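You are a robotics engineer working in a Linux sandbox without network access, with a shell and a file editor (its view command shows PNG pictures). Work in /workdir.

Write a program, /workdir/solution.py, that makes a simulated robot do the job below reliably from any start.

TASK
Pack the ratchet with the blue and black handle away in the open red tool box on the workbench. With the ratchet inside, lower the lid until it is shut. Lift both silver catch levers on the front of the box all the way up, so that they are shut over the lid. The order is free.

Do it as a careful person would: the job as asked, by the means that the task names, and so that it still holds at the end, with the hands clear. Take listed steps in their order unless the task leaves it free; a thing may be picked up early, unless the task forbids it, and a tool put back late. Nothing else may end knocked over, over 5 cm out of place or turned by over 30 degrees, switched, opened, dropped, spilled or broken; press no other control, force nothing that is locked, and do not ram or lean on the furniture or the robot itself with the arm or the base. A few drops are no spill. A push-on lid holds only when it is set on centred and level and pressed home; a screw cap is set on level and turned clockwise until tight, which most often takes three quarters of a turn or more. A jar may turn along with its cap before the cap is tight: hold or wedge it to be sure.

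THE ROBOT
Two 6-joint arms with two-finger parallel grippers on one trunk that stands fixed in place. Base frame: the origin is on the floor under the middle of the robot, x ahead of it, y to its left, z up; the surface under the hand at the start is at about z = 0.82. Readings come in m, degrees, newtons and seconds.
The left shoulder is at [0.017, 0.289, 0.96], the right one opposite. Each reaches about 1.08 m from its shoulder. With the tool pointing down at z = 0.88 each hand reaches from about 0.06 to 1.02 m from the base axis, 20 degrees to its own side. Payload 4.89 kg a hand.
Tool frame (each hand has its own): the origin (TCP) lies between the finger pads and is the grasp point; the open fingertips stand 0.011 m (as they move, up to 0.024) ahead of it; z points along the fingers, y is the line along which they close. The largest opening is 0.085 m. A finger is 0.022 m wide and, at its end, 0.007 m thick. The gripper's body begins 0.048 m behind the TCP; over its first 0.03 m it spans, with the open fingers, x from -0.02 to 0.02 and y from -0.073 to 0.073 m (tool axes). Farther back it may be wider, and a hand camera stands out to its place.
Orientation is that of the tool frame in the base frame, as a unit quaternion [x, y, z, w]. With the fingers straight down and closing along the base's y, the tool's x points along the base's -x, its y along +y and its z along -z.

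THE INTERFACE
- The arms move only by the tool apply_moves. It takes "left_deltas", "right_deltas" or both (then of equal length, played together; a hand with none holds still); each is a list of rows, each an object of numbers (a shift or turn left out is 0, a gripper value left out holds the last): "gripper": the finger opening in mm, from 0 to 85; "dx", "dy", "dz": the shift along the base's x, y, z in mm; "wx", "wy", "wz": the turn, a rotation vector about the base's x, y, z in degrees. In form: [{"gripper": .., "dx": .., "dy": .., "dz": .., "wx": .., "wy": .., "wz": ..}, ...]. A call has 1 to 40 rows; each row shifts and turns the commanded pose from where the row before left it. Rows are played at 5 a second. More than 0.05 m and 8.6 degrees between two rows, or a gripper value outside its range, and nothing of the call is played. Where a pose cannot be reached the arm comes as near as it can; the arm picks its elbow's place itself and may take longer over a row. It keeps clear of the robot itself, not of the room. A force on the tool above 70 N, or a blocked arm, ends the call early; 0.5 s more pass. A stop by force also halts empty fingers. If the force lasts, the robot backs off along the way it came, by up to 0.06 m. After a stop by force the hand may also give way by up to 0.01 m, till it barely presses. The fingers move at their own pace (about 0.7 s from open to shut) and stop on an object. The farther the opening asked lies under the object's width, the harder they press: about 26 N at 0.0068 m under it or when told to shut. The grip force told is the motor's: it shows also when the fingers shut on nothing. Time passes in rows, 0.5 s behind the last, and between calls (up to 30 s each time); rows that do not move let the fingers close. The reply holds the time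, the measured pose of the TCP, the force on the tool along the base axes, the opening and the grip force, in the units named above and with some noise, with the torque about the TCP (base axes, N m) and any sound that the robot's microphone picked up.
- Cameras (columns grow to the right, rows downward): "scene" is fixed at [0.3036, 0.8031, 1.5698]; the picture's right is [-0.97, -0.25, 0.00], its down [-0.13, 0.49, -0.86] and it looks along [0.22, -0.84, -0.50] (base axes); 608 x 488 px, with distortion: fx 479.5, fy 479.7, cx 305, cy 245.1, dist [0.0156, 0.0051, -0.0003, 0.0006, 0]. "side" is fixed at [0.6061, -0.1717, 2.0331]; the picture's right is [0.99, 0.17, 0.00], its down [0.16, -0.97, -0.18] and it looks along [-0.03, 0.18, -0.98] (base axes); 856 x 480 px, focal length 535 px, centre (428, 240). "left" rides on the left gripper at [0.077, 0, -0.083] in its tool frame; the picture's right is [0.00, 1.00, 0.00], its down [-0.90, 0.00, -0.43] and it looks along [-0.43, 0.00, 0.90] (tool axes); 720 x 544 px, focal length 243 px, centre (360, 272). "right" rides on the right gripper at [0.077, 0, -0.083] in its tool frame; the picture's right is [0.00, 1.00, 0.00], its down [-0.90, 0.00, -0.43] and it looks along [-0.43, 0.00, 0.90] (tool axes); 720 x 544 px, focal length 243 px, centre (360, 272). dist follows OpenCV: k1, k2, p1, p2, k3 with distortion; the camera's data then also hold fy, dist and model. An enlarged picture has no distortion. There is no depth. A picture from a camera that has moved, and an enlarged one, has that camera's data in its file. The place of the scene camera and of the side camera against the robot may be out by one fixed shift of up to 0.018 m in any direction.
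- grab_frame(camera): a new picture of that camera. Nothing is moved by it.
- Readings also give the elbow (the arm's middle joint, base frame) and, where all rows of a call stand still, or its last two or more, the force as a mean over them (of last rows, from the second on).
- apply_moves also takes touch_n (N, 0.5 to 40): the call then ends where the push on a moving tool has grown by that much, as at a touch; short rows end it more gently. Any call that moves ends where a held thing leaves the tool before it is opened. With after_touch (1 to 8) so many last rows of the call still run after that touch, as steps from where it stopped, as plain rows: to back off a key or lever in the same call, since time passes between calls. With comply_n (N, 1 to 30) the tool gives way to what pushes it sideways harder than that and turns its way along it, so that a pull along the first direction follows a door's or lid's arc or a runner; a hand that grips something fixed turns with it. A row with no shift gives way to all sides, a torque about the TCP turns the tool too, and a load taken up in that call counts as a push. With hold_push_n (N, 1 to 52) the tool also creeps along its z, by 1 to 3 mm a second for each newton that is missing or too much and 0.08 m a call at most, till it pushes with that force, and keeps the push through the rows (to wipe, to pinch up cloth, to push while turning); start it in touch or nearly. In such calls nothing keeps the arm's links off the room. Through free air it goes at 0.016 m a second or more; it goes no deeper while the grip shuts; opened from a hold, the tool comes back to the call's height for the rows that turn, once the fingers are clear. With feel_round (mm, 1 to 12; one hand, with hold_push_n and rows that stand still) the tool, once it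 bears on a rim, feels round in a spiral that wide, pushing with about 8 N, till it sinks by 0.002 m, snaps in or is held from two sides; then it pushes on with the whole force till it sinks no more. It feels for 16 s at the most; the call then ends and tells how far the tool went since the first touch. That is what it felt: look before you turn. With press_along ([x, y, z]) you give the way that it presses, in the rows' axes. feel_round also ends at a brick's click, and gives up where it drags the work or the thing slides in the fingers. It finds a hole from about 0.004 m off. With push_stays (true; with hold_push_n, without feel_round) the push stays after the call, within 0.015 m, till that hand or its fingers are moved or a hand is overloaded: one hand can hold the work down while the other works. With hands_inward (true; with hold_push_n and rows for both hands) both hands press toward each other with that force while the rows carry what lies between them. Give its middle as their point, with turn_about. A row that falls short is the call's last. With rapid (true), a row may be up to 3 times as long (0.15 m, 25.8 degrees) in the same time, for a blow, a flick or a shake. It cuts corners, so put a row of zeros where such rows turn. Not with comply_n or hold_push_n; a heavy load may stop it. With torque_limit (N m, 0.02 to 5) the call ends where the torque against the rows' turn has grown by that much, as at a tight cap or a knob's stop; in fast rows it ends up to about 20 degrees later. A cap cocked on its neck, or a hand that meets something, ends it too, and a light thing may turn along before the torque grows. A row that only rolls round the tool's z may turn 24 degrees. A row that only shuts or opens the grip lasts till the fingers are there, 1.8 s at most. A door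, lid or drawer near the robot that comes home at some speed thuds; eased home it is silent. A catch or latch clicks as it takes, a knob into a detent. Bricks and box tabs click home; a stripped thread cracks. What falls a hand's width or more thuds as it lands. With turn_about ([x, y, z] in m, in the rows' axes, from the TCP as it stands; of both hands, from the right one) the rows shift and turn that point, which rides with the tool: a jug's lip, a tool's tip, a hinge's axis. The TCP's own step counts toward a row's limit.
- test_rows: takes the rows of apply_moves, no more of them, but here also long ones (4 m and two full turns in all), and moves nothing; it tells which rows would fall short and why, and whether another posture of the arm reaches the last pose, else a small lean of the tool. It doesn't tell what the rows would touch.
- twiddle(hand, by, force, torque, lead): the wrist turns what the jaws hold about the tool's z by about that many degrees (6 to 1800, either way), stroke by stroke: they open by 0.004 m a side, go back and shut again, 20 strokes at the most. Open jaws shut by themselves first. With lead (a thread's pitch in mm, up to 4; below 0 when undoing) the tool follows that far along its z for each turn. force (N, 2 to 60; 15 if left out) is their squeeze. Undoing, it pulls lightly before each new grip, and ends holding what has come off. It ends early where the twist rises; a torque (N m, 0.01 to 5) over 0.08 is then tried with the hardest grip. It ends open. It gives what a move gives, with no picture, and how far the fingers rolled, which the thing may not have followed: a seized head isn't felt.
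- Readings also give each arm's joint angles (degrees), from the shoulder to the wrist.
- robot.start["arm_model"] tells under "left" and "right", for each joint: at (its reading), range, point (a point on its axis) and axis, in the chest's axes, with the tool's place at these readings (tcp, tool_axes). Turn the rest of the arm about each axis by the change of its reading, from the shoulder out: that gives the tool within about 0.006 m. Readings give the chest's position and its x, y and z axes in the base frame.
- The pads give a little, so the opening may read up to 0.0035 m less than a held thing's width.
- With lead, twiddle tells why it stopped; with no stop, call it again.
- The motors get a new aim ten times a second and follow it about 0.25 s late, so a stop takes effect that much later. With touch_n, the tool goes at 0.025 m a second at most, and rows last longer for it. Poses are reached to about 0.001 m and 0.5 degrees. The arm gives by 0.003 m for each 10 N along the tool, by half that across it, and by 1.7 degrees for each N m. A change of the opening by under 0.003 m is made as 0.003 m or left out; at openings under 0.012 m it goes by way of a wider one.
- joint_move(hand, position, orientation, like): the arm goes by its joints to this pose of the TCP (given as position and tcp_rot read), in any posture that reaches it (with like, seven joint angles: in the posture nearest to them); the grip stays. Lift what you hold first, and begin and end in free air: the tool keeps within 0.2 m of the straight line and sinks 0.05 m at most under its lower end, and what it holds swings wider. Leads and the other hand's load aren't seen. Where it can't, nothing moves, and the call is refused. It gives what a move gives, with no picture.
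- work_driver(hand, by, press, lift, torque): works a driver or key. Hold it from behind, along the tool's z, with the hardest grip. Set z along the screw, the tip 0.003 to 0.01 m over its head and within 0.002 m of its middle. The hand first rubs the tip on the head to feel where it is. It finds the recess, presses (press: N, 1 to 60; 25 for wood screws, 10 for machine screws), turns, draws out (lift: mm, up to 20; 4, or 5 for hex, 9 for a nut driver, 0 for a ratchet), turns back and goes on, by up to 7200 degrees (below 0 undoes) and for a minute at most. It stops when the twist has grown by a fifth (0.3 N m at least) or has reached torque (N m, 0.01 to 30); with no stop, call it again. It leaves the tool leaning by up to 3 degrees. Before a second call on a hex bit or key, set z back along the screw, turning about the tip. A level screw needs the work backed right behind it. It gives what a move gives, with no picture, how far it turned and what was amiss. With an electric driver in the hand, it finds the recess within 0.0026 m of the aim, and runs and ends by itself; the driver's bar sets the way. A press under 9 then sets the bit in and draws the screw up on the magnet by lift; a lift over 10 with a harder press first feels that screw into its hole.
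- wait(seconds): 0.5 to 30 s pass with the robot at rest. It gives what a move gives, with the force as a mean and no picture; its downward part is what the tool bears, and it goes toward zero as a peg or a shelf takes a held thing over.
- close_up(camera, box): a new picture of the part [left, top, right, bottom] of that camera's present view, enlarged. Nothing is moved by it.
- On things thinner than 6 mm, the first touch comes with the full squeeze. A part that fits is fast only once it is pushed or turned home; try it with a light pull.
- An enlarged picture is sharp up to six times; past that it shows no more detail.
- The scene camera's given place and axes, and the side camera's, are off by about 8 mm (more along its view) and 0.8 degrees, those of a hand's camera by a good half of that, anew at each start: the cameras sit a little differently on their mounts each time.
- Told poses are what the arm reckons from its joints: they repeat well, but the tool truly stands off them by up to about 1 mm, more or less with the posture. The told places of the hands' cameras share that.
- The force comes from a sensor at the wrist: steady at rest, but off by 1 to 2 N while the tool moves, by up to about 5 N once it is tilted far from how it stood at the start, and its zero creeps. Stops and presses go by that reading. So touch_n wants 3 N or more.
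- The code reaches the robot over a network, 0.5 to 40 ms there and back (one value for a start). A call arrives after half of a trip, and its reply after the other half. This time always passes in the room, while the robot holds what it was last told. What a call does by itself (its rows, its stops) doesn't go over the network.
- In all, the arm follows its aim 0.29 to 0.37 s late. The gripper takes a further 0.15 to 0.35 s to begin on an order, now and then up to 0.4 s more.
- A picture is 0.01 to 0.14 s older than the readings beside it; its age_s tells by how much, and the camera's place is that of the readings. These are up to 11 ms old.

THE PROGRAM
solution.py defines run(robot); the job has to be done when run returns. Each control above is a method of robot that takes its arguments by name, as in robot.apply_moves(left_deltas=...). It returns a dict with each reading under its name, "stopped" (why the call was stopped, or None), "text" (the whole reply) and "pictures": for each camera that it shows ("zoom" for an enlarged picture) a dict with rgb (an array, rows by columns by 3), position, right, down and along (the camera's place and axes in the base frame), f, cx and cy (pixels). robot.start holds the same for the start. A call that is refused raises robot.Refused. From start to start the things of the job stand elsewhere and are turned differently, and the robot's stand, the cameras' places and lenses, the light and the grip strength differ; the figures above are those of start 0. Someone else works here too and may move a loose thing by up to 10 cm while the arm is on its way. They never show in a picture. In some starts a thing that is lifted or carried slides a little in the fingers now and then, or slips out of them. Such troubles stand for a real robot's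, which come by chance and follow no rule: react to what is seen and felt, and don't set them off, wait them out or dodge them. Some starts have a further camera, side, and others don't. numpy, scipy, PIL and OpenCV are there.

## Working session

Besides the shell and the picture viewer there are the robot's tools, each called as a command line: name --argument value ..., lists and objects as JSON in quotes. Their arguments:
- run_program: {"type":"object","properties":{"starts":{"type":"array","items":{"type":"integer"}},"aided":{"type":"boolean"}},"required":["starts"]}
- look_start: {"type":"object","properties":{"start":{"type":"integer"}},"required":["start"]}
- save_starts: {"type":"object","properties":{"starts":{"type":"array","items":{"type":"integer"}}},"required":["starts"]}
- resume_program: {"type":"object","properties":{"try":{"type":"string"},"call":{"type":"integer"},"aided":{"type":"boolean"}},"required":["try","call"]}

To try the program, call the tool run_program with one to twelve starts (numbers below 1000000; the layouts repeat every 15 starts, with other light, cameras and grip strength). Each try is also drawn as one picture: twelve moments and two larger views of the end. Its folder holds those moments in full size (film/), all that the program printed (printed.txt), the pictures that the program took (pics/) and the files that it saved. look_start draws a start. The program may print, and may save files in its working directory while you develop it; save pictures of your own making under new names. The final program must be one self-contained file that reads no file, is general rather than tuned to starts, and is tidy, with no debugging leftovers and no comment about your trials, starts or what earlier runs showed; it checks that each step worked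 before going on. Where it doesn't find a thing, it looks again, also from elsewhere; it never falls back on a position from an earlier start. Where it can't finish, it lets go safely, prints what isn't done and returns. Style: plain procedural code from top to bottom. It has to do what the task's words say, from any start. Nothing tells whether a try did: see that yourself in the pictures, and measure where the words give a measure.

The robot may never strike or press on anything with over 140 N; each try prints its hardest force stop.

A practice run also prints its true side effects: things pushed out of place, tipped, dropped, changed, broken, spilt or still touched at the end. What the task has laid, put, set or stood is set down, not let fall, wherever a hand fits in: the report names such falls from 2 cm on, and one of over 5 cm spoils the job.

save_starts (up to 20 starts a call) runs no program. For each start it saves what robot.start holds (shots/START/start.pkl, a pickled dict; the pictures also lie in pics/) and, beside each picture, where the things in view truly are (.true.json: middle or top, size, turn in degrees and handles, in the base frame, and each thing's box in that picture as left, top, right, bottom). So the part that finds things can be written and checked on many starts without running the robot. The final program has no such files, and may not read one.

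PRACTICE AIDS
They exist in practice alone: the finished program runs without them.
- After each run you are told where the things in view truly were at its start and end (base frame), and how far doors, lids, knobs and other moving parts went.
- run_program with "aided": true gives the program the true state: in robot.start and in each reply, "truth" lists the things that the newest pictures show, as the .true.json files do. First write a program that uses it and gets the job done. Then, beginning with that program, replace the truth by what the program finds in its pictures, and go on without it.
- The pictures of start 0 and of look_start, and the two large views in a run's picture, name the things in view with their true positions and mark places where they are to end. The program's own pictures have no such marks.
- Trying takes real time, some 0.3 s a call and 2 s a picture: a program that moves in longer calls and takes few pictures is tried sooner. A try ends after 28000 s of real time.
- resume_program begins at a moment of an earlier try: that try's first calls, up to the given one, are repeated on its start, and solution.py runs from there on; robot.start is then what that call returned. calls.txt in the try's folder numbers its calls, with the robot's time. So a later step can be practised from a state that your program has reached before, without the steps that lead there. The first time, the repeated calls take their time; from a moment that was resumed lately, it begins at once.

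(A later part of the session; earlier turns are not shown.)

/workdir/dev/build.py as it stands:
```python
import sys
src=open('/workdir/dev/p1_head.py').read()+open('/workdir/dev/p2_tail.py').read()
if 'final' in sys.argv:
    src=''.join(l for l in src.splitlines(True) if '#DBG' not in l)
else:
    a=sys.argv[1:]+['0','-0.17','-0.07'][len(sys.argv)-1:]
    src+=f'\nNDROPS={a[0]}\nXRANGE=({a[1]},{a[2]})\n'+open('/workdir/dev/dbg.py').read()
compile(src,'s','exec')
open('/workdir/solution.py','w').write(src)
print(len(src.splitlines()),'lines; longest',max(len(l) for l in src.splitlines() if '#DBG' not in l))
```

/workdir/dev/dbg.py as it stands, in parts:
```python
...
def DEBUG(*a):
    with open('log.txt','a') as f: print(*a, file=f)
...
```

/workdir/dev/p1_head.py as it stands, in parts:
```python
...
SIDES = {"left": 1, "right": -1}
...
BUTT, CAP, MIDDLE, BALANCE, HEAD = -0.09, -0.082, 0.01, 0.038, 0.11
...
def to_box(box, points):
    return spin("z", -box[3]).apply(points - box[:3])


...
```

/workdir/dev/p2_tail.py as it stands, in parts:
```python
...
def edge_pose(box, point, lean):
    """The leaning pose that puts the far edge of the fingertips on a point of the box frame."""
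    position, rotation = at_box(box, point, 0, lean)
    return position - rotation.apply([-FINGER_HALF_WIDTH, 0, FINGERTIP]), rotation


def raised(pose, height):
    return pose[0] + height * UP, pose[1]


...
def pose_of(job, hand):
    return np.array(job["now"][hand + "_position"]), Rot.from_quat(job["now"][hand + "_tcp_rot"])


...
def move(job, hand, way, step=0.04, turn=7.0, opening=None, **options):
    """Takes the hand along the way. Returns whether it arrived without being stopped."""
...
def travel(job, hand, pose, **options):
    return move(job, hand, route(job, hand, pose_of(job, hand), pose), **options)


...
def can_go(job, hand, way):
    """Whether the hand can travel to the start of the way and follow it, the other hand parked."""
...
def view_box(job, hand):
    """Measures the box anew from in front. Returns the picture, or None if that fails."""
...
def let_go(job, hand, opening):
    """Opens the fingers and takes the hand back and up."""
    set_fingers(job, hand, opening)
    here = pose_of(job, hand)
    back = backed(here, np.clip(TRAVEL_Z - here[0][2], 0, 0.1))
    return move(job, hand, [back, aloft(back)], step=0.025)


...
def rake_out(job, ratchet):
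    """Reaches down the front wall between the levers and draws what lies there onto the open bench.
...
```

```bash
cd /workdir; sed -n 1,330p dev/p2_tail.py
```

```text
def lever_is_up(picture, box, side):
    """Whether something that is not red covers the seam and the lid where a shut lever lies."""
    points = [(LEVER_FACE, side * LEVER_Y + y, z)
              for y, z in product((-0.007, 0, 0.007), (0.12, 0.125, 0.143, 0.147))]
    red = sample(picture["red"], project(picture, to_base(box, np.array(points))))
    DEBUG('lever', side, red.round(2))  #DBG
    return np.mean(red < 0.2) > 0.8


# ---------------------------------------------------------------- poses and ways

def at_box(box, point, heading=0, lean=0):
    """A pose in the box frame: fingers down, turned by heading, then leaned towards the hinge."""
    return to_base(box, point), spin("z", box[3]) * spin("y", -lean) * spin("z", heading) * DOWN


def edge_pose(box, point, lean):
    """The leaning pose that puts the far edge of the fingertips on a point of the box frame."""
    position, rotation = at_box(box, point, 0, lean)
    return position - rotation.apply([-FINGER_HALF_WIDTH, 0, FINGERTIP]), rotation


def raised(pose, height):
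    return pose[0] + height * UP, pose[1]


def backed(pose, distance):
    return pose[0] - distance * pose[1].apply(UP), pose[1]


def aloft(pose):
    return raised(pose, max(0.0, TRAVEL_Z - pose[0][2]))


def apart(first, second):
    """Distance and angle between two poses."""
    return np.linalg.norm(first[0] - second[0]), np.degrees((first[1] * second[1].inv()).magnitude())


def arm_shape(job, hand, pose):
    """The stretch from shoulder to wrist, the arm's bearing and the wrist's roll at a pose."""
    x, y, z = pose[1].as_matrix().T
    wrist = pose[0] - TOOL_LENGTH * z - job["shoulders"][hand]
    slant = np.arcsin(min(1.0, ARM_OFFSET / np.hypot(*wrist[:2])))
    azimuth = bearing(wrist) + SIDES[hand] * np.degrees(slant)
    link = unit(np.cross(z, spin("z", azimuth).apply([0, 1, 0])))
    stretch = np.sqrt(max(0.0, np.sum((wrist - WRIST_LINK * link) ** 2) - ARM_OFFSET ** 2))
    return stretch, azimuth, bearing([-link @ x, link @ y])


def route(job, hand, start, end):
    """A way from start to end above the things on the bench, within the wrist's range of roll."""
    if np.linalg.norm((end[0] - start[0])[:2]) < 0.015 and apart(start, end)[1] < 10:
        return [end]
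    states = []
    for pose in (aloft(start), aloft(end)):
        turn = pose[1] * DOWN.inv()
        azimuth = arm_shape(job, hand, pose)[1]
        heading = azimuth + wrap(2 * bearing(turn.as_quat()[[3, 2]]) - azimuth)
        states.append([*pose[0], *(turn * spin("z", -heading)).as_rotvec(), heading])
    return [(state[:3], Rot.from_rotvec(state[3:6]) * spin("z", state[6]) * DOWN)
            for state in np.linspace(*states, 5)] + [end]


def rows_through(start, way, step, turn):
    rows = []
    for first, second in zip([start] + way, way):
        distance, angle = apart(first, second)
        count = int(np.ceil(max(distance / step, angle / turn) - 0.01))
        change = np.r_[1000 * (second[0] - first[0]), (second[1] * first[1].inv()).as_rotvec(degrees=True)]
        rows += [dict(zip(("dx", "dy", "dz", "wx", "wy", "wz"), (change / count).tolist()))
                 for _ in range(count)]
    return rows or [{"dz": 0.0}]


def in_reach(job, hand, way):
    shapes = np.array([arm_shape(job, hand, pose) for pose in way])
    return shapes[:, 0].max() < LONGEST_STRETCH and np.abs(shapes[:, 2]).max() < WIDEST_ROLL


def hand_points(opening):
    """Points that fill the hand, a centimetre apart, in the tool frame."""
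    fingers = [((-x, -opening / 2 - y, back), (x, opening / 2 + y, front)) for x, y, back, front in
               ((FINGER_HALF_WIDTH, 0.008, 0.012, FINGERTIP), (FINGER_HALF_WIDTH, 0.015, -0.012, 0.012),
                (0.02, 0.037, -0.048, -0.012))]
    grids = [np.meshgrid(*[np.linspace(a, b, int((b - a) / 0.01) + 2) for a, b in zip(*part)])
             for part in HAND_PARTS + fingers]
    return np.vstack([np.stack(grid, -1).reshape(-1, 3) for grid in grids])


def clear_of_box(box, way, opening, margin):
    """Whether the hand keeps the margin from the walls, the open levers and the lid at each pose."""
    points = hand_points(opening)
    for position, rotation in way:
        local = to_box(box, position + rotation.apply(points))
        local[:, 1] = np.abs(local[:, 1])
        for cloud, part in [(local, part) for part in OBSTACLES] + [(swung(local, HINGE, -box[4]), LID)]:
            if np.linalg.norm(cloud - np.clip(cloud, *part), axis=1).min() < margin:
                return False
    return True


# ---------------------------------------------------------------- moving and looking

def pose_of(job, hand):
    return np.array(job["now"][hand + "_position"]), Rot.from_quat(job["now"][hand + "_tcp_rot"])


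def opening_of(job, hand):
    return job["now"][hand + "_opening"]


def move(job, hand, way, step=0.04, turn=7.0, opening=None, **options):
    """Takes the hand along the way. Returns whether it arrived without being stopped."""
    rows = rows_through(pose_of(job, hand), way, step, turn)
    if opening is not None:
        rows[0]["gripper"] = 1000 * opening
    job["hand"] = hand
    for first in range(0, len(rows), 40):
        job["now"] = job["robot"].apply_moves(**{hand + "_deltas": rows[first:first + 40]}, **options)
        MOVED(job, hand, way)  #DBG
        if job["now"]["stopped"]:
            return False
    distance, angle = apart(pose_of(job, hand), way[-1])
    return distance < 0.008 and angle < 4


def set_fingers(job, hand, opening):
    """Opens or shuts the fingers on the spot. Returns the opening that they come to."""
    job["now"] = job["robot"].apply_moves(**{hand + "_deltas": [{"gripper": 1000 * opening}] * 3})
    DEBUG('fingers', hand, opening, opening_of(job, hand), job["now"][hand + "_force"], SOUND(job))  #DBG
    return opening_of(job, hand)


def travel(job, hand, pose, **options):
    return move(job, hand, route(job, hand, pose_of(job, hand), pose), **options)


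def park(job, hand):
    rest = np.array([0.36, 0.54 * SIDES[hand], BENCH_Z + 0.43]), DOWN
    return apart(pose_of(job, hand), rest)[0] < 0.02 or travel(job, hand, rest)


def make_room(job, hand):
    """Parks the other hand."""
    return park(job, "right" if hand == "left" else "left")


def can_go(job, hand, way):
    """Whether the hand can travel to the start of the way and follow it, the other hand parked."""
    if not in_reach(job, hand, way) or not make_room(job, hand):
        return False
    start = pose_of(job, hand)
    thinned = way[:-1:len(way) // 25 + 1] + way[-1:]
    rows = rows_through(start, route(job, hand, start, way[0]) + thinned, 2.0, 180.0)
    text = job["robot"].test_rows(**{hand + "_deltas": rows})["text"]
    DEBUG('test', hand, len(rows), text[:200]) if "every row" not in text else None  #DBG
    return "every row is in reach" in text


def snapshot(job, hand):
    reply = job["robot"].grab_frame(camera=hand)  #DBG
    TRUTH(reply)  #DBG
    return prepared(reply["pictures"][hand], hand)  #DBG
    return prepared(job["robot"].grab_frame(camera=hand)["pictures"][hand], hand)


def look(job, hand):
    return remounted(snapshot(job, hand), job["mounts"][hand])


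def lookouts(job):
    """Takes the hands in turn to places that overlook the bench, and yields the one to look with."""
    for hand, x, y, heading in (("right", 0.42, -0.18, 0), ("left", 0.5, 0.12, 0), ("left", 0.6, 0.1, -80),
                                ("right", 0.5, -0.3, 80), ("left", 0.42, 0.35, 0), ("right", 0.42, -0.5, 0)):
        pose = np.array([x, y, BENCH_Z + 0.42]), spin("z", heading) * DOWN
        if can_go(job, hand, [pose]) and travel(job, hand, pose):
            yield hand


# ---------------------------------------------------------------- keeping track of the box

def place_box(job, pictures, trust):
    """Updates the box from the pictures, searching anew if it is not where it was."""
    for search in (False, True):
        box = search_box(pictures) if search else job["box"]
        if box is not None:
            box, mounts, good = fit_box(pictures, box, job["mounts"], trust)
            if good:
                job["box"], job["mounts"] = box, mounts
                BOXERR(job)  #DBG
                return True
    return False


def survey(job):
    """Finds the box, then measures it and the cameras' mounts from three sides."""
    pictures = [prepared(job["robot"].start["pictures"][hand], hand) for hand in SIDES]
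    if not (place_box(job, pictures, 1)
            or any(place_box(job, [snapshot(job, hand)], 1) for hand in lookouts(job))):
        return False
    views = [at_box(job["box"], point, heading) for point, heading in
             (((-0.16, -0.06, 0.36), 75), ((-0.14, 0.2, 0.36), -70), ((-0.24, 0.0, 0.36), 0))]
    hand = next((hand for hand in SIDES if can_go(job, hand, views)), None)
    if hand is None:
        return False
    closer = [snapshot(job, hand) for view in views if travel(job, hand, view)]
    found = len(closer) > 1 and (place_box(job, pictures + closer, 1) or place_box(job, closer, 1))
    job["first box"] = job["box"]
    return found


def view_box(job, hand):
    """Measures the box anew from in front. Returns the picture, or None if that fails."""
    for point, heading, lean in (((-0.24, 0.0, 0.3), 0, 15), ((-0.2, 0.15 * SIDES[hand], 0.4), 0, 0)):
        view = at_box(job["box"], point, heading, lean)
        if can_go(job, hand, [view]) and travel(job, hand, view):
            picture = snapshot(job, hand)
            if place_box(job, [picture], 10):
                return remounted(picture, job["mounts"][hand])
    return None


# ---------------------------------------------------------------- the ratchet

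def locate_ratchet(job):
    """Looks for the ratchet from where the hands are, and then from elsewhere."""
    for hand in chain(sorted(SIDES, key=lambda hand: hand != job["hand"]), lookouts(job)):
        ratchet = find_ratchet(look(job, hand))
        RATERR(ratchet)  #DBG
        if ratchet is not None:
            return ratchet
    return None


def hold_pose(ratchet, grasp):
    """The pose in which the fingers take the lying ratchet, their tips just off the surface."""
    collar, axis = ratchet
    rotation = spin("z", bearing(axis)) * grasp["tilt"] * DOWN
    x, y, z = rotation.as_matrix().T
    corner = FINGER_HALF_WIDTH * abs(x[2]) + (grasp["opening"] / 2 + 0.004) * abs(y[2])
    depth = (0.0035 + corner - AXIS_HEIGHT) / z[2]
    return collar + grasp["along"] * axis + (depth - FINGERTIP) * z, rotation


def approach_way(ratchet, grasp):
    hold = hold_pose(ratchet, grasp)
    return [aloft(backed(hold, 0.13))] + [backed(hold, gap) for gap in (0.13, 0.1, 0.075, 0.05, 0.025, 0)]


def grasps(job, ratchet):
    """Ways to take the ratchet: balanced and upright ones first, by the nearer hand."""
    found = []
    spots = [*product([BALANCE], (0, 12, -12, 24, -24)), *product((0.07, -0.03, -0.07), (0, 12, -12))]
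    for hand, (along, roll), pitch, flip in product(SIDES, spots, (0, 15, -15, 30, -30), (0, 180)):
        grasp = {"hand": hand, "along": along, "tilt": spin("x", roll) * spin("y", pitch) * spin("z", flip),
                 "opening": 0.032 if along == BALANCE and roll else 0.045}
        hold = hold_pose(ratchet, grasp)
        cost = (1000 * (along != BALANCE) + abs(pitch) + 2.5 * abs(roll) - 100 * SIDES[hand] * (hold[0][1] + 0.05)
                + 0.05 * abs(arm_shape(job, hand, hold)[2]))
        found.append((cost, grasp))
    return [grasp for _, grasp in sorted(found, key=lambda item: item[0])]


def lift_way(box, ratchet, grasp):
    """Out from under the levers if need be, then up, and in from the edge of the bench."""
    hold = hold_pose(ratchet, grasp)
    ends = to_box(box, ratchet[0] + np.outer([BUTT, HEAD], ratchet[1]))
    forward = spin("z", box[3]).apply([1, 0, 0])
    in_front = np.abs(ends[:, 1]).min() < 0.22 and ends[:, 0].min() < BODY[0][0]
    out = max(0.0, ends[:, 0].max() - LEVER_TIP + 0.03) if in_front else 0.0
    low = hold[0] + 0.015 * UP - out * forward, hold[1]
    high = aloft((low[0] + np.clip(-0.34 - ends[:, 0].mean(), 0, 0.1) * forward, hold[1]))
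    return [raised(hold, 0.015)] + [(point, hold[1]) for point in np.linspace(low[0], high[0], 5)]


def lay_way(job, start, grasp):
    """From start, in between the levers, to above the box and in two more poses down to its floor."""
    box, hand = job["box"], grasp["hand"]
    options = []
    for turn, x, y, lean in product((90, -90), (0, 0.02, -0.02), (0, 0.05, -0.05), (0, 12, 24)):
        axis = spin("z", box[3] + turn).apply([1, 0, 0])
        collars = to_base(box, [(-0.25, 0, AXIS_HEIGHT), (-0.07, 0, AXIS_HEIGHT), (x, y, AXIS_HEIGHT)])
        holds = [hold_pose((collar - MIDDLE * axis, axis), grasp) for collar in collars]
        leaning = Rot.from_rotvec(-lean * np.sign(turn) * axis, degrees=True)
        way = [aloft((position, leaning * rotation)) for position, rotation in holds]
        roll = arm_shape(job, hand, way[-1])[2] - arm_shape(job, hand, start)[2]
        options.append((lean + 500 * abs(x) + 100 * abs(y) + 0.1 * abs(roll),
                        way + [raised(holds[-1], 0.06), raised(holds[-1], 0.001)]))
    for _, way in sorted(options, key=lambda option: option[0]):
        if in_reach(job, hand, way) and clear_of_box(box, way[::-1], grasp["opening"], 0.015):
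            return route(job, hand, start, way[0])[:-1] + way
    return None


def shift_way(box, ratchet, grasp):
    """A short low way to the middle of the box if the ratchet is in it, or else away from the box."""
    hold = hold_pose(ratchet, grasp)
    middle = ratchet[0] + MIDDLE * ratchet[1]
    spot = to_base(box, (0, 0, 0) if inside_box(box, ratchet) else (-0.32, -0.05, 0))
    shift = (spot - middle) * [1, 1, 0]
    goal = hold[0] + shift * min(1.0, 0.1 / np.linalg.norm(shift)), hold[1]
    height = 0.042 if grasp["along"] == BALANCE else 0.003
    return [raised(hold, height), raised(goal, height), goal]


def plan_move(job, ratchet):
    """A grasp that fits and the way to take with it, or None."""
    box = job["box"]
    for grasp in grasps(job, ratchet):
        approach = approach_way(ratchet, grasp)
        if not (in_reach(job, grasp["hand"], approach)
                and clear_of_box(box, approach[::-1], grasp["opening"], 0.007)):
            continue
        carry = grasp["along"] == BALANCE and not inside_box(box, ratchet)
        way = (lift_way if carry else shift_way)(box, ratchet, grasp)
        onward = lay_way(job, way[-1], grasp) if carry else []
        if (onward is not None and clear_of_box(box, way, grasp["opening"], 0.007)
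                and can_go(job, grasp["hand"], approach + way + onward)):
            DEBUG('plan', grasp["hand"], grasp["along"], grasp["tilt"].as_euler('XYZ', degrees=True).round(), carry)  #DBG
            return grasp, way, carry
    return None


def holding(job, hand):
    return opening_of(job, hand) > 0.006
```

```bash
cd /workdir; sed -n '331,$p' dev/p2_tail.py; cat dev/dbg.py dev/logs.py
```

```text
def take_hold(job, ratchet, grasp):
    """Comes down on the ratchet, looking twice on the way, and grips it. Returns whether that worked."""
    hand = grasp["hand"]
    if not travel(job, hand, backed(hold_pose(ratchet, grasp), 0.13), opening=grasp["opening"]):
        return False
    for gap in (0.06, 0.0):
        seen = find_ratchet(look(job, hand))
        RATERR(seen)  #DBG
        if seen is None or np.linalg.norm(seen[0] - ratchet[0]) > 0.015 or seen[1] @ ratchet[1] < 0.98:
            return False
        ratchet = seen
        hold = hold_pose(ratchet, grasp)
        move(job, hand, [backed(hold, 0.06), backed(hold, gap)], step=0.02, touch_n=6)
        if apart(pose_of(job, hand), backed(hold, gap))[0] > 0.004:
            return False
    width = set_fingers(job, hand, 0)
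    if grasp["along"] != BALANCE:
        return holding(job, hand)
    collars = [np.linalg.norm(place - ratchet[0]) for _, place, _ in blue_spots(look(job, hand))]
    DEBUG('collar', np.round(collars, 4))  #DBG
    return 0.009 < width < 0.02 and min(collars, default=1.0) < 0.015


def let_go(job, hand, opening):
    """Opens the fingers and takes the hand back and up."""
    set_fingers(job, hand, opening)
    here = pose_of(job, hand)
    back = backed(here, np.clip(TRAVEL_Z - here[0][2], 0, 0.1))
    return move(job, hand, [back, aloft(back)], step=0.025)


def set_down(job, hand, goal):
    """Lowers the ratchet until it lies. Returns whether it came to rest at the goal's height."""
    move(job, hand, [goal], step=0.01, touch_n=6)
    return holding(job, hand) and pose_of(job, hand)[0][2] < goal[0][2] + 0.012


def lay_in_box(job, grasp):
    """Carries the lifted ratchet over the box, checks the box's place, and sets the ratchet down."""
    hand = grasp["hand"]
    for _ in range(3):
        way = lay_way(job, pose_of(job, hand), grasp)
        if DROP(job, hand, way): return False  #DBG
        if way is None or not move(job, hand, way[:-2], step=0.035):
            return False
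        edges, seen = outline(look(job, hand), job["box"], 8)
        DEBUG('rim', len(edges), seen); HELD(job, hand)  #DBG
        if len(edges) < 0.6 * seen:
            view_box(job, hand)
        elif move(job, hand, way[-2:-1], touch_n=6) and set_down(job, hand, way[-1]):
            return True
        else:
            move(job, hand, way[-3:-2], step=0.02)
        if not holding(job, hand):
            return False
    return False


def move_ratchet(job, grasp, way, carry):
    """Moves the held ratchet as planned, or else puts it back. Returns whether it is laid in the box."""
    hand = grasp["hand"]
    hold = pose_of(job, hand)
    if carry:
        done = move(job, hand, way, step=0.025) and lay_in_box(job, grasp)
    else:
        done = move(job, hand, way[:-1], step=0.01) and set_down(job, hand, way[-1])
    if not done and holding(job, hand):
        travel(job, hand, raised(hold, 0.06), step=0.025)
        set_down(job, hand, hold)
    return done and grasp["along"] == BALANCE


def rake_out(job, ratchet):
    """Reaches down the front wall between the levers and draws what lies there onto the open bench.

    If there is no room for the fingertips behind it, they first ease the box back a little.
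    """
    box = job["box"]
    y = 0.0 if ratchet is None else np.clip(to_box(box, ratchet[0] + MIDDLE * ratchet[1])[1], -0.02, 0.02)
    above, wall, floor, out = (edge_pose(box, (x, y, z), 28) for x, z in
                               ((-0.12, 0.2), (-0.104, 0.06), (-0.104, 0.014), (-0.27, 0.014)))
    hand = next((hand for hand in SIDES if can_go(job, hand, [above, wall, floor, out])), None)
    if hand is None or not travel(job, hand, above, opening=0.05):
        return
    if not move(job, hand, [wall, floor], touch_n=6) and np.linalg.norm((box - job["first box"])[:2]) < 0.012:
        move(job, hand, [wall, edge_pose(box, (-0.074, y, 0.06), 28)], touch_n=25)
        move(job, hand, [edge_pose(box, (-0.083, y, 0.06), 28)])
        move(job, hand, [edge_pose(box, (-0.083, y, 0.014), 28)], touch_n=8)
    height = pose_of(job, hand)[0][2] - floor[0][2]
    DEBUG('rake', hand, round(y, 3), round(height, 4))  #DBG
    move(job, hand, [raised(out, height)], touch_n=25)
    let_go(job, hand, 0.05)
    view_box(job, hand)


def pack_ratchet(job):
    laid, misses, rakes = False, 0, 0
    for _ in range(25):
        ratchet = locate_ratchet(job)
        inside = ratchet is not None and inside_box(job["box"], ratchet)
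        if inside and laid:
            return True
        plan = None if ratchet is None or misses > 2 else plan_move(job, ratchet)
        if plan is not None:
            held = take_hold(job, ratchet, plan[0])
            laid = held and move_ratchet(job, *plan)
            let_go(job, plan[0]["hand"], plan[0]["opening"])
            misses = 0 if held else misses + 1
        elif inside or rakes > 2:
            return inside
        else:
            rake_out(job, ratchet)
            misses, rakes = 0, rakes + 1
    return False


# ---------------------------------------------------------------- the lid

def hook_pose(box, heading, angle, pitch, gap=0.0):
    """The open hand, pitch below level, with its far finger behind the tab of the lid at this angle."""
    position, rotation = at_box(box, swung((TAB_END, 0, TAB_TOP), HINGE, angle), heading, 90 - pitch)
    depth = min(0.01 / np.cos(np.radians(angle - pitch)), 0.016)
    inward = rotation.apply([0, np.sign(heading), 0])
    return position + (depth - 0.0224) * rotation.apply(UP) + (HOOK_OPENING / 2 - gap) * inward, rotation


def pinch_pose(box, heading, angle, pitch):
    """The hand, pitch below level, with its fingertips on the tab of the lid at this angle."""
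    return backed(at_box(box, swung((TAB_END, 0, TAB_MIDDLE), HINGE, angle), heading, 90 - pitch), 0.016)


def lid_ways(box, hand, first_pitch, last_pitch):
    """Ways to come behind the tab, to draw the lid to its balance, to lower it, and to ease it home."""
    heading = 90 * SIDES[hand]
    behind = hook_pose(box, heading, LID_OPEN, first_pitch, 0.005)
    draw = [hook_pose(box, heading, angle, pitch)
            for angle, pitch in np.linspace((LID_OPEN, first_pitch), (78, last_pitch), 10)]
    lower, home = ([pinch_pose(box, heading, angle, np.clip(angle, 15, last_pitch)) for angle in angles]
                   for angles in (np.r_[72.5:25:-2.5], np.r_[25:4:-1.5, 4:-0.1:-0.25]))
    return [backed(behind, 0.08), behind], draw, lower, home


def lower_lid(job, hand, ways):
    """Hooks the lid by its tab, pinches the tab at the lid's balance and takes the lid down."""
    come, draw, lower, home = ways
    if not travel(job, hand, come[0], opening=HOOK_OPENING):
        return
    if (move(job, hand, come[1:], step=0.01, touch_n=6) and move(job, hand, draw)
            and 0.003 < set_fingers(job, hand, 0) < 0.012 and move(job, hand, lower)):
        set_fingers(job, hand, 0.016)
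        move(job, hand, home, touch_n=12)
        job["box"][4] = 0
    set_fingers(job, hand, max(0.026, opening_of(job, hand)))
    move(job, hand, [backed(pose_of(job, hand), 0.07)], step=0.015)


def shut_lid(job):
    for attempt in range(4):
        if all(view_box(job, hand) is None for hand in SIDES):
            return False
        if job["box"][4] < 60 or attempt == 3:
            return abs(job["box"][4]) < 5
        for hand, pitches in product(SIDES, ((55, 76), (50, 70), (42, 64))):
            ways = lid_ways(job["box"], hand, *pitches)
            if can_go(job, hand, sum(ways, [])):
                DEBUG('lid', hand, pitches)  #DBG
                lower_lid(job, hand, ways)
                break
    return False


# ---------------------------------------------------------------- the catches

def lever_ways(box, side):
    """Ways for the edge of the shut fingertips to come under a lever and to follow it up."""
    come = [(-0.22, 0, 0.2), (-0.19, 0, 0.075)]
    under = [(-0.175, 0, 0.055), (-0.15, 0, 0.052)]
    swing = [swung((LEVER_FACE, 0, 0.142), LEVER_PIVOT, -angle) for angle in np.linspace(110, 2, 19)]
    return [[edge_pose(box, np.add(point, (0, side * LEVER_Y, 0)), 48) for point in points]
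            for points in (come, under, swing)]


def shut_catch(job, side):
    """Lifts one lever until it is up against the lid, and checks it in a picture."""
    for _ in range(3):
        come, under, swing = lever_ways(job["box"], side)
        hand = next((hand for hand in SIDES if can_go(job, hand, come + under + swing)), None)
        if hand is None:
            return False
        lifted = (travel(job, hand, come[0], opening=0) and move(job, hand, come[1:], step=0.02)
                  and move(job, hand, under, step=0.01, touch_n=6)
                  and (move(job, hand, swing, touch_n=15) or "click" in job["now"]["text"]))
        move(job, hand, [backed(pose_of(job, hand), 0.07)], step=0.02)
        picture = view_box(job, hand)
        picture is not None and side == 1 and lever_is_up(picture, job["box"], -1)  #DBG
        if lifted and picture is not None and lever_is_up(picture, job["box"], side):
            return True
    return False


# ---------------------------------------------------------------- the job

def run(robot):
    start = robot.start
    shoulders = {hand: np.array(start["chest position"])
                 + np.array(start["arm_model"][hand]["point"][0]) @ np.array(start["chest axes"])
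                 for hand in SIDES}
    job = {"robot": robot, "now": start, "hand": "right", "box": None, "shoulders": shoulders,
           "mounts": {hand: np.zeros(6) for hand in SIDES}}
    TRUTH(start)  #DBG
    to_do = ["put the ratchet in the box", "shut the lid", "shut the left catch", "shut the right catch"]
    try:
        if survey(job) and pack_ratchet(job):
            if DROPS[1]: return print('packed')  #DBG
            to_do.remove("put the ratchet in the box")
            if shut_lid(job):
                to_do.remove("shut the lid")
                for name, side in SIDES.items():
                    if shut_catch(job, side):
                        to_do.remove(f"shut the {name} catch")
        for hand in SIDES:
            park(job, hand)
    except robot.Refused as refusal:
        print("The robot refused a call:", refusal)
    print("Not done: " + ", ".join(to_do) + "." if to_do else "The ratchet is packed and the box is latched.")

INFO = {}
LAST = {}
np.set_printoptions(suppress=True)
def DEBUG(*a):
    with open('log.txt','a') as f: print(*a, file=f)
def SOUND(job): return [l for l in job["now"]["text"].split("\n") if "heard" in l]
def TRUTH(reply):
    for t in reply.get("truth") or []:
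        LAST[t["name"]] = t
def MOVED(job, hand, way):
    n = job["now"]; d, a = apart(pose_of(job, hand), way[-1])
    if n["stopped"] or SOUND(job) or d > 0.003 or a > 1.5 or np.linalg.norm(n[hand + "_force"]) > 5:
        DEBUG("  moved", hand, "t", n["t"], n[hand + "_position"], "off %.4f %.1f" % (d, a), "F", n[hand + "_force"], "w", n[hand + "_opening"], (n["stopped"] or "")[:75], SOUND(job))
def BOXERR(job):
    l, r = LAST.get("left tool box catch"), LAST.get("right tool box catch")
    if l and r:
        a, b = np.array(l["pivot"]), np.array(r["pivot"])
        e = to_box(job["box"], (a + b) / 2) - LEVER_PIVOT
        DEBUG("  box err mm", (1000 * e).round(1), "yaw %.2f" % (job["box"][3] - bearing(a - b) + 90), "lid %.1f" % job["box"][4], [v["now"] for v in LAST.values() if "now" in v])
def RATERR(r):
    t = LAST.get("ratchet")
    if r is None or t is None:
        DEBUG("  ratchet", r if r is None else (r[0].round(3), round(bearing(r[1]))), t and (t["centre"], t["yaw"], t["tilt"])); return
    ax = spin("z", t["yaw"]).apply([1, 0, 0]); d = r[0] - t["centre"]
    DEBUG("  ratchet", r[0].round(3), "err along %.1f across %.1f yaw %.1f" % (1000 * d @ ax + 9, 1000 * d @ np.cross(UP, ax), wrap(bearing(r[1]) - t["yaw"])), "tilt", t["tilt"], "span %.3f" % INFO["span"], np.round(INFO["ev"], 2))

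DROPS = [NDROPS, NDROPS > 0]
def DROP(job, hand, way):
    if DROPS[0] <= 0: return False
    DROPS[0] -= 1
    x = np.random.default_rng().uniform(*XRANGE)
    rows = rows_through(pose_of(job, hand), way[:-2], 0.035, 7)
    p = pose_of(job, hand)[0]
    k = len(rows) - 1
    for i, r in enumerate(rows):
        p = p + np.array([r['dx'], r['dy'], r['dz']]) / 1000
        if to_box(job['box'], p)[0] > x:
            k = i; break
    k = max(0, k - 1)
    rows[k]['gripper'] = 30
    job['now'] = job['robot'].apply_moves(**{hand + '_deltas': rows[:40]})
    job['now'] = job['robot'].wait(seconds=1)
    TRUTH(job['robot'].grab_frame(camera='scene'))
    t = LAST['ratchet']
    DEBUG('DROP at %.3f ->' % x, to_box(job['box'], np.array(t['centre'])).round(3), 'yaw', round(t['yaw'] - job['box'][3]), 'tilt', t['tilt'], t.get('foot_top_z'))
    set_fingers(job, hand, 0)
    return True

def HELD(job, hand):
    t = LAST.get("ratchet")
    if t:
        p, R = pose_of(job, hand)
        DEBUG("held", (1000 * R.inv().apply(np.array(t["centre"]) - p)).round(), "tilt", t["tilt"], t.get("foot_top_z"), opening_of(job, hand))
import sys,glob,re
pat=sys.argv[1]
for d in sorted(glob.glob(f'/workdir/runs/{pat}_start*'),key=lambda p:int(p.split('start')[-1])):
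    try: L=open(d+'/log.txt').read().splitlines()
    except: print(d,'no log'); continue
    print('==',d.split('/')[-1])
    for l in L:
        if l.startswith('fit') and l.endswith('True'): continue
        if l.startswith('  box err'):
            v=[float(x) for x in re.findall(r'-?\d+\.\d*',l)[:4]]
            if max(map(abs,v[:3]))<(10 if L.index(l)==1 else 3.5) and abs(v[3])<.6: continue
        if l.startswith('  ratchet [') and 'err' in l:
            m=re.search(r'along (\S+) across (\S+) yaw (\S+) tilt (\S+)',l)
            if abs(float(m[1]))<9 and abs(float(m[2]))<9 and abs(float(m[3]))<6: continue
        if l.startswith('fingers') and l.endswith('[]'):
            f=l.split(); F=[float(x) for x in re.findall(r'-?\d+\.\d+',l[l.index('['):])]
            if max(map(abs,F))<6 and (float(f[2])>0 or 0.0055<float(f[3])<0.007 or 0.015<float(f[3])<0.0168): continue
        if l.startswith('lever') and max(float(x) for x in re.findall(r'-?\d+\.\d*',l))<0.1: continue
        if l.startswith('collar') and min([float(x) for x in re.findall(r'\d+\.\d*',l)]+[1])<0.008: continue
        if l.startswith('lid left (55') or re.match(r'plan \w+ 0.038 \[ ?-0. +0. +(0|180).\] True',l) or re.match(r'fingers \w+ 0 0.0 ',l): continue
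        if re.match(r'held \[ ?-?(2[4-9]|3[0-2])\. .* tilt [0-3] ',l): continue
        if l.startswith('rim') and int(l.split()[1])>0.8*int(l.split()[2]): continue
        if l.startswith('lever -1') and min(float(x) for x in re.findall(r'-?\d+\.\d*',l))>0.3: continue
        if "w 0.0  ['heard: click']" in l: continue
        if 'row' in l and 'w 0.01' in l and 'the force on' in l and re.search(r'off 0.00[0-4]',l): continue
        if l.startswith('  moved') and l.endswith('  []') and re.search(r'off 0.00[0-4]',l) and max(abs(float(x)) for x in re.search(r'F \[(.*?)\]',l)[1].split(','))<7: continue
        l=l.replace('the held thing left the tool; the commanded','LOST').replace('the force on the tool changed by as much as','TOUCH').replace('(right hand)','').replace('(left hand)','')
        print('  ',l[:190])
```

```bash
cd /workdir; python3 dev/logs.py 014 | cut -c1-200 | sed -n 1,140p; ls runs/014_start118
```

```text
== 014_start116
     box err mm [-1.7  2.5 -0.5] yaw 0.78 lid 103.9 [105.0, 100.0, 100.0]
   DROP at -0.116 -> [-0.122  0.006  0.016] yaw -91 tilt 0 [0.82, 0.852]
     ratchet None ([0.559, 0.084, 0.836], -91.0, 0)
   rake left 0.002 0.0007
   DROP at -0.130 -> [-0.335  0.054  0.012] yaw -106 tilt 127 [0.808, 0.857]
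   fingers left 0 0.0147 [0.0, -0.6, 0.6] []
   held [32. -4. 13.] tilt 126 [0.998, 1.045] 0.0147
== 014_start117
   collar [0.0615]
     ratchet [ 0.418 -0.055  0.838] err along -81.2 across -1.1 yaw 179.8 tilt 0 span 0.083 [0.54 0.23]
   plan right -0.07 [-0.  0.  0.] False
     moved right t 59.5 [0.4031, -0.1749, 0.9602] off 0.0748 0.2 F [-0.6, -0.8, 0.1] w 0.0 stopped in row 6 : LOST  []
   DROP at -0.101 -> [-0.126  0.012  0.053] yaw -86 tilt 25 [0.817, 0.93]
     ratchet None ([0.503, 0.102, 0.873], -80.0, 25)
     ratchet None ([0.503, 0.102, 0.873], -80.0, 25)
     ratchet None ([0.503, 0.102, 0.873], -80.0, 25)
     moved left t 105.6 [0.5029, 0.0971, 0.9115] off 0.0614 0.3 F [0.4, -1.5, 0.7] w 0.0504 stopped in row 4 : TOUCH w []
     moved left t 107.0 [0.5036, 0.0965, 0.9103] off 0.0343 0.7 F [0.6, -1.4, 0.0] w 0.0496 stopped in row 2 : TOUCH w []
     moved left t 108.5 [0.5236, 0.0995, 0.8976] off 0.0026 0.3 F [-8.1, -1.7, 4.3] w 0.0512  []
     moved left t 109.5 [0.5237, 0.1005, 0.8936] off 0.0436 0.3 F [-3.7, -1.3, -0.1] w 0.0501 stopped in row 1 : TOUCH w []
   rake left 0.008 0.0435
     moved left t 133.5 [0.519, 0.1085, 0.862] off 0.0121 0.2 F [0.7, -0.2, 1.6] w 0.0504 stopped in row 6 : TOUCH w []
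   rake left 0.015 0.0121
     moved left t 156.5 [0.5182, 0.1083, 0.8623] off 0.0121 0.1 F [1.3, -0.3, 0.5] w 0.0504 stopped in row 6 : TOUCH w []
   rake left 0.015 0.012
== 014_start118
   DROP at -0.104 -> [-0.12   0.008  0.016] yaw -92 tilt 0 [0.82, 0.852]
     ratchet None ([0.611, 0.188, 0.836], -92.0, 0)
     ratchet [0.609 0.198 0.838] err along -0.8 across -2.3 yaw 8.1 tilt 0 span 0.085 [0.2  0.16]
     moved left t 63.7 [0.607, 0.1878, 0.8638] off 0.0135 0.1 F [-0.6, 1.1, 0.9] w 0.0504 stopped in row 6 : TOUCH w []
     moved left t 66.8 [0.6329, 0.1879, 0.8971] off 0.0034 0.4 F [-9.6, 2.6, 0.9] w 0.0507  []
     moved left t 70.5 [0.6276, 0.1884, 0.8535] off 0.0032 0.4 F [-0.2, 2.3, -0.1] w 0.0504 stopped in row 2 : TOUCH w []
   rake left 0.008 0.0031
   DROP at -0.112 -> [-0.126  0.006  0.015] yaw -89 tilt 0 [0.82, 0.852]
     ratchet None ([0.627, 0.186, 0.836], -89.0, 0)
     moved left t 122.1 [0.6293, 0.1826, 0.8639] off 0.0129 0.4 F [-0.6, 1.4, -0.1] w 0.0501 stopped in row 6 : TOUCH w []
   rake left 0.003 0.0129
     moved left t 144.9 [0.6292, 0.1855, 0.8645] off 0.0137 0.6 F [0.3, 0.8, 0.7] w 0.0501 stopped in row 6 : TOUCH w []
   rake left 0.005 0.0137
== 014_start119
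   plan left -0.07 [-0.  0.  0.] False
   fingers left 0 0.0287 [-0.1, 0.8, 1.6] []
   DROP at -0.119 -> [-0.125  0.008  0.015] yaw -88 tilt 0 [0.82, 0.852]
     ratchet None ([0.556, 0.137, 0.836], -88.0, 0)
     moved left t 77.2 [0.5567, 0.132, 0.8634] off 0.0119 0.4 F [-0.5, 0.1, 1.8] w 0.0504 stopped in row 6 : TOUCH w []
     moved left t 80.5 [0.5831, 0.1313, 0.8984] off 0.0034 0.7 F [-10.4, 1.1, 3.3] w 0.0508  []
   rake left 0.003 -0.0
     ratchet None ([0.381, 0.093, 0.836], -26.0, 0)
     ratchet [0.368 0.085 0.838] err along 1.0 across -12.6 yaw -1.3 tilt 0 span 0.082 [0.28 0.  ]
   DROP at -0.127 -> [-0.266  0.061  0.013] yaw -100 tilt 91 [0.817, 0.854]
   fingers left 0 0.0123 [-0.7, 0.1, 0.9] []
   held [31. -6. 12.] tilt 89 [1.005, 1.041] 0.0123
== 014_start120
   DROP at -0.094 -> [-0.164 -0.043  0.012] yaw 108 tilt 126 [0.808, 0.857]
     ratchet None ([0.517, 0.036, 0.833], 108.0, 126)
     ratchet [0.528 0.02  0.838] err along -9.9 across -5.2 yaw -1.8 tilt 126 span 0.082 [0.28 0.09]
   plan left 0.038 [-12.  15. 180.] True
   fingers left 0 0.0125 [0.8, -0.3, 0.4] []
   collar [0.0095]
   DROP at -0.105 -> [-0.121 -0.012  0.015] yaw 92 tilt 91 [0.817, 0.854]
     ratchet None ([0.56, 0.067, 0.836], 92.0, 91)
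     ratchet None ([0.56, 0.067, 0.836], 92.0, 91)
     ratchet None ([0.56, 0.067, 0.836], 92.0, 91)
     moved left t 103.0 [0.5563, 0.0666, 0.8681] off 0.0172 0.2 F [2.3, 0.3, 1.0] w 0.0499 stopped in row 6 : TOUCH w []
     moved left t 106.0 [0.5839, 0.0663, 0.8977] off 0.0026 0.5 F [-8.4, -1.5, 2.5] w 0.0504  []
     moved left t 109.5 [0.5788, 0.0672, 0.8579] off 0.0071 0.7 F [3.2, -0.4, -1.1] w 0.0499 stopped in row 2 : TOUCH w []
   rake left -0.012 0.007
   held [-24.  -5.  15.] tilt 126 [0.995, 1.044] 0.0152
== 014_start121
   DROP at -0.110 -> [-0.197  0.041  0.019] yaw -116 tilt 0 [0.82, 0.852]
     ratchet [0.545 0.224 0.838] err along 0.8 across 8.1 yaw 9.4 tilt 0 span 0.083 [0.24 0.14]
   DROP at -0.097 -> [-0.017  0.005  0.022] yaw -88 tilt 0 [0.823, 0.855]
   plan left 0.038 [-0.  0.  0.] False
calls.txt
film
film.png
log.txt
pics
printed.txt
solution.py
```

```bash
cd /workdir; cp dev/p2_tail.py dev/p2_tail_v1.py; python3 - <<'E'
p='/workdir/dev/p2_tail.py'
s=open(p).read()
a=s.index('def rake_out'); b=s.index('def pack_ratchet')
new='''def rake_out(job, ratchet, again):
    """Reaches down the front wall between the levers and draws what lies there onto the open bench.

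    Fingertips that land on top of it press and drag it. If that has been tried before, they
    first make room for themselves by easing the box back a little.
    """
    box = job["box"]
    y = 0.0 if ratchet is None else np.clip(to_box(box, ratchet[0] + MIDDLE * ratchet[1])[1], -0.02, 0.02)
    above, wall, floor, out = (edge_pose(box, (x, y, z), 28) for x, z in
                               ((-0.12, 0.2), (-0.104, 0.06), (-0.104, 0.014), (-0.27, 0.014)))
    hand = next((hand for hand in SIDES if can_go(job, hand, [above, wall, floor, out])), None)
    if hand is None or not travel(job, hand, above, opening=0.05):
        return
    may_push = again and np.linalg.norm((box - job["first box"])[:2]) < 0.012
    if not move(job, hand, [wall, floor], touch_n=6) and may_push:
        move(job, hand, [wall, edge_pose(box, (-0.074, y, 0.06), 28)], touch_n=25)
        move(job, hand, [edge_pose(box, (-0.085, y, 0.06), 28)])
        move(job, hand, [edge_pose(box, (-0.085, y, 0.014), 28)], touch_n=8)
    here = pose_of(job, hand)
    height = max(0.0, here[0][2] - floor[0][2] - 0.003)
    DEBUG('rake', hand, round(y, 3), round(height, 4))  #DBG
    move(job, hand, [raised(here, floor[0][2] + height - here[0][2]), raised(out, height)], touch_n=30)
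    let_go(job, hand, 0.05)
    view_box(job, hand)


'''
s=s[:a]+new+s[b:]
s=s.replace("rake_out(job, ratchet)\n","rake_out(job, ratchet, rakes > 0 and False)\n")
open(p,'w').write(s)
E
python3 dev/build.py 2 -0.125 -0.098
```

```text
932 lines; longest 231
```

run_program --starts '[117,118,119,120,122,123]' --aided true

```text
start 117: the program ran to its end; ended at 180 s after 99 calls; force stops 0; side effects: ratchet was dropped, not set down; ratchet was let fall 18 cm into its place; picture: runs/015_start117/film.png
truly, at the start (base frame, m): ratchet middle [0.35, -0.123, 0.836], turned -85.0 degrees; tool box top [0.629, 0.102, 0.822], turned 95.0 degrees; tool box lid middle [0.799, 0.118, 1.037], turned to 105.0 degrees (shut 0.0, open 105.0); left tool box catch middle [0.491, 0.209, 0.902], turned to 100.0 degrees (shut 0.0, open 100.0); right tool box catch middle [0.513, -0.03, 0.902], turned to 100.0 degrees (shut 0.0, open 100.0)
truly, at the end (base frame, m): ratchet middle [0.487, 0.096, 0.833], turned -87.0 degrees; tool box top [0.629, 0.102, 0.822], turned 95.0 degrees; tool box lid middle [0.8, 0.118, 1.037], turned to 105.0 degrees (shut 0.0, open 105.0); left tool box catch middle [0.491, 0.209, 0.902], turned to 100.0 degrees (shut 0.0, open 100.0); right tool box catch middle [0.514, -0.03, 0.902], turned to 100.0 degrees (shut 0.0, open 100.0); 13 mm spanner middle [0.37, -0.45, 0.824], turned 0.0 degrees
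truly, parts that move: tool box lid turns from 0 (shut) to 105 (open) degrees: 105 at the start, 105 to 105 on the way, 105 at the end; left tool box catch turns from 0 (shut) to 100 (open) degrees: 100 at the start, 100 to 100 on the way, 100 at the end; right tool box catch turns from 0 (shut) to 100 (open) degrees: 100 at the start, 100 to 100 on the way, 100 at the end
Not done: put the ratchet in the box, shut the lid, shut the left catch, shut the right catch.

start 118: the program ran to its end; ended at 151 s after 76 calls; force stops 0; side effects: ratchet was dropped, not set down; ratchet was let fall 18 cm into its place; picture: runs/015_start118/film.png
truly, at the start (base frame, m): ratchet middle [0.405, -0.201, 0.836], turned -45.0 degrees; tool box top [0.73, 0.18, 0.822], turned 90.0 degrees; tool box lid middle [0.901, 0.18, 1.037], turned to 105.0 degrees (shut 0.0, open 105.0); left tool box catch middle [0.603, 0.3, 0.902], turned to 100.0 degrees (shut 0.0, open 100.0); right tool box catch middle [0.603, 0.06, 0.902], turned to 100.0 degrees (shut 0.0, open 100.0)
truly, at the end (base frame, m): ratchet middle [0.614, 0.194, 0.836], turned -91.0 degrees; tool box top [0.73, 0.18, 0.822], turned 90.0 degrees; tool box lid middle [0.901, 0.18, 1.037], turned to 105.0 degrees (shut 0.0, open 105.0); left tool box catch middle [0.603, 0.3, 0.902], turned to 100.0 degrees (shut 0.0, open 100.0); right tool box catch middle [0.603, 0.06, 0.902], turned to 100.0 degrees (shut 0.0, open 100.0)
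truly, parts that move: tool box lid turns from 0 (shut) to 105 (open) degrees: 105 at the start, 105 to 105 on the way, 105 at the end; left tool box catch turns from 0 (shut) to 100 (open) degrees: 100 at the start, 100 to 100 on the way, 100 at the end; right tool box catch turns from 0 (shut) to 100 (open) degrees: 100 at the start, 100 to 100 on the way, 100 at the end
Not done: put the ratchet in the box, shut the lid, shut the left catch, shut the right catch.

start 119: the program ran to its end; ended at 165 s after 87 calls; force stops 0; side effects: ratchet was dropped, not set down; ratchet was let fall 18 cm into its place; picture: runs/015_start119/film.png
truly, at the start (base frame, m): ratchet middle [0.456, 0.007, 0.836], turned -65.0 degrees; tool box top [0.68, 0.13, 0.822], turned 90.0 degrees; tool box lid middle [0.851, 0.13, 1.037], turned to 105.0 degrees (shut 0.0, open 105.0); left tool box catch middle [0.553, 0.25, 0.902], turned to 100.0 degrees (shut 0.0, open 100.0); right tool box catch middle [0.553, 0.01, 0.902], turned to 100.0 degrees (shut 0.0, open 100.0)
truly, at the end (base frame, m): ratchet middle [0.564, 0.137, 0.836], turned -91.0 degrees; tool box top [0.68, 0.13, 0.822], turned 90.0 degrees; tool box lid middle [0.851, 0.13, 1.037], turned to 105.0 degrees (shut 0.0, open 105.0); left tool box catch middle [0.553, 0.25, 0.902], turned to 100.0 degrees (shut 0.0, open 100.0); right tool box catch middle [0.553, 0.01, 0.902], turned to 100.0 degrees (shut 0.0, open 100.0); 13 mm spanner middle [0.37, -0.45, 0.824], turned 0.0 degrees
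truly, parts that move: tool box lid turns from 0 (shut) to 105 (open) degrees: 105 at the start, 105 to 105 on the way, 105 at the end; left tool box catch turns from 0 (shut) to 100 (open) degrees: 100 at the start, 100 to 100 on the way, 100 at the end; right tool box catch turns from 0 (shut) to 100 (open) degrees: 100 at the start, 100 to 100 on the way, 100 at the end
Not done: put the ratchet in the box, shut the lid, shut the left catch, shut the right catch.

start 120: the program ran to its end; ended at 196 s after 104 calls; force stops 0; side effects: ratchet was dropped, not set down; ratchet was let fall 18 cm into its place; picture: runs/015_start120/film.png
truly, at the start (base frame, m): ratchet middle [0.35, -0.161, 0.836], turned 106.0 degrees; tool box top [0.68, 0.08, 0.822], turned 90.0 degrees; tool box lid middle [0.851, 0.08, 1.037], turned to 105.0 degrees (shut 0.0, open 105.0); left tool box catch middle [0.553, 0.2, 0.902], turned to 100.0 degrees (shut 0.0, open 100.0); right tool box catch middle [0.553, -0.04, 0.902], turned to 100.0 degrees (shut 0.0, open 100.0)
truly, at the end (base frame, m): ratchet middle [0.555, 0.071, 0.836], turned 93.0 degrees; tool box top [0.68, 0.08, 0.822], turned 90.0 degrees; tool box lid middle [0.851, 0.08, 1.037], turned to 105.0 degrees (shut 0.0, open 105.0); left tool box catch middle [0.553, 0.2, 0.902], turned to 100.0 degrees (shut 0.0, open 100.0); right tool box catch middle [0.553, -0.04, 0.902], turned to 100.0 degrees (shut 0.0, open 100.0); 13 mm spanner middle [0.37, -0.5, 0.824], turned 0.0 degrees
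truly, parts that move: tool box lid turns from 0 (shut) to 105 (open) degrees: 105 at the start, 105 to 105 on the way, 105 at the end; left tool box catch turns from 0 (shut) to 100 (open) degrees: 100 at the start, 100 to 100 on the way, 100 at the end; right tool box catch turns from 0 (shut) to 100 (open) degrees: 100 at the start, 100 to 100 on the way, 100 at the end
Not done: put the ratchet in the box, shut the lid, shut the left catch, shut the right catch.

start 122: the program ran to its end; ended at 89 s after 52 calls; force stops 0; side effects: none; picture: runs/015_start122/film.png
truly, at the start (base frame, m): ratchet middle [0.334, -0.082, 0.836], turned 39.0 degrees; tool box top [0.73, 0.13, 0.822], turned 90.0 degrees; tool box lid middle [0.901, 0.13, 1.037], turned to 105.0 degrees (shut 0.0, open 105.0); left tool box catch middle [0.603, 0.25, 0.902], turned to 100.0 degrees (shut 0.0, open 100.0); right tool box catch middle [0.603, 0.01, 0.902], turned to 100.0 degrees (shut 0.0, open 100.0)
truly, at the end (base frame, m): ratchet middle [0.731, 0.128, 0.839], turned 84.0 degrees; tool box top [0.73, 0.13, 0.822], turned 90.0 degrees; tool box lid middle [0.901, 0.13, 1.037], turned to 105.0 degrees (shut 0.0, open 105.0); left tool box catch middle [0.603, 0.25, 0.902], turned to 100.0 degrees (shut 0.0, open 100.0); right tool box catch middle [0.603, 0.01, 0.902], turned to 100.0 degrees (shut 0.0, open 100.0); red tool box middle [0.73, 0.13, 0.885], turned 90.0 degrees; white cable's coupler middle [0.897, 0.372, 0.824], turned -74.0 degrees; white cable middle [0.94, 0.36, 0.823]; yellow flange bolt middle [0.65, -0.13, 0.84], turned -90.0 degrees; yellow flange bolt middle [0.662, -0.165, 0.84], turned -53.0 degrees; yellow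 flange bolt middle [0.65, -0.2, 0.84], turned -16.0 degrees; 13 mm spanner middle [0.42, -0.45, 0.824], turned 0.0 degrees; yellow flange bolt middle [0.662, -0.235, 0.84], turned 21.0 degrees
truly, parts that move: tool box lid turns from 0 (shut) to 105 (open) degrees: 105 at the start, 105 to 105 on the way, 105 at the end; left tool box catch turns from 0 (shut) to 100 (open) degrees: 100 at the start, 100 to 100 on the way, 100 at the end; right tool box catch turns from 0 (shut) to 100 (open) degrees: 100 at the start, 100 to 100 on the way, 100 at the end
packed

start 123: the program ran to its end; ended at 124 s after 59 calls; force stops 0; side effects: ratchet was dropped, not set down; ratchet was let fall 18 cm into its place; picture: runs/015_start123/film.png
truly, at the start (base frame, m): ratchet middle [0.473, -0.105, 0.836], turned -128.0 degrees; tool box top [0.73, 0.08, 0.822], turned 90.0 degrees; tool box lid middle [0.901, 0.08, 1.037], turned to 105.0 degrees (shut 0.0, open 105.0); left tool box catch middle [0.603, 0.2, 0.902], turned to 100.0 degrees (shut 0.0, open 100.0); right tool box catch middle [0.603, -0.04, 0.902], turned to 100.0 degrees (shut 0.0, open 100.0)
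truly, at the end (base frame, m): ratchet middle [0.604, 0.098, 0.836], turned -95.0 degrees; tool box top [0.73, 0.08, 0.822], turned 90.0 degrees; tool box lid middle [0.901, 0.08, 1.037], turned to 105.0 degrees (shut 0.0, open 105.0); left tool box catch middle [0.603, 0.2, 0.902], turned to 100.0 degrees (shut 0.0, open 100.0); right tool box catch middle [0.603, -0.04, 0.902], turned to 100.0 degrees (shut 0.0, open 100.0); 13 mm spanner middle [0.42, -0.5, 0.824], turned 0.0 degrees
truly, parts that move: tool box lid turns from 0 (shut) to 105 (open) degrees: 105 at the start, 105 to 105 on the way, 105 at the end; left tool box catch turns from 0 (shut) to 100 (open) degrees: 100 at the start, 100 to 100 on the way, 100 at the end; right tool box catch turns from 0 (shut) to 100 (open) degrees: 100 at the start, 100 to 100 on the way, 100 at the end
Not done: put the ratchet in the box, shut the lid, shut the left catch, shut the right catch.
```

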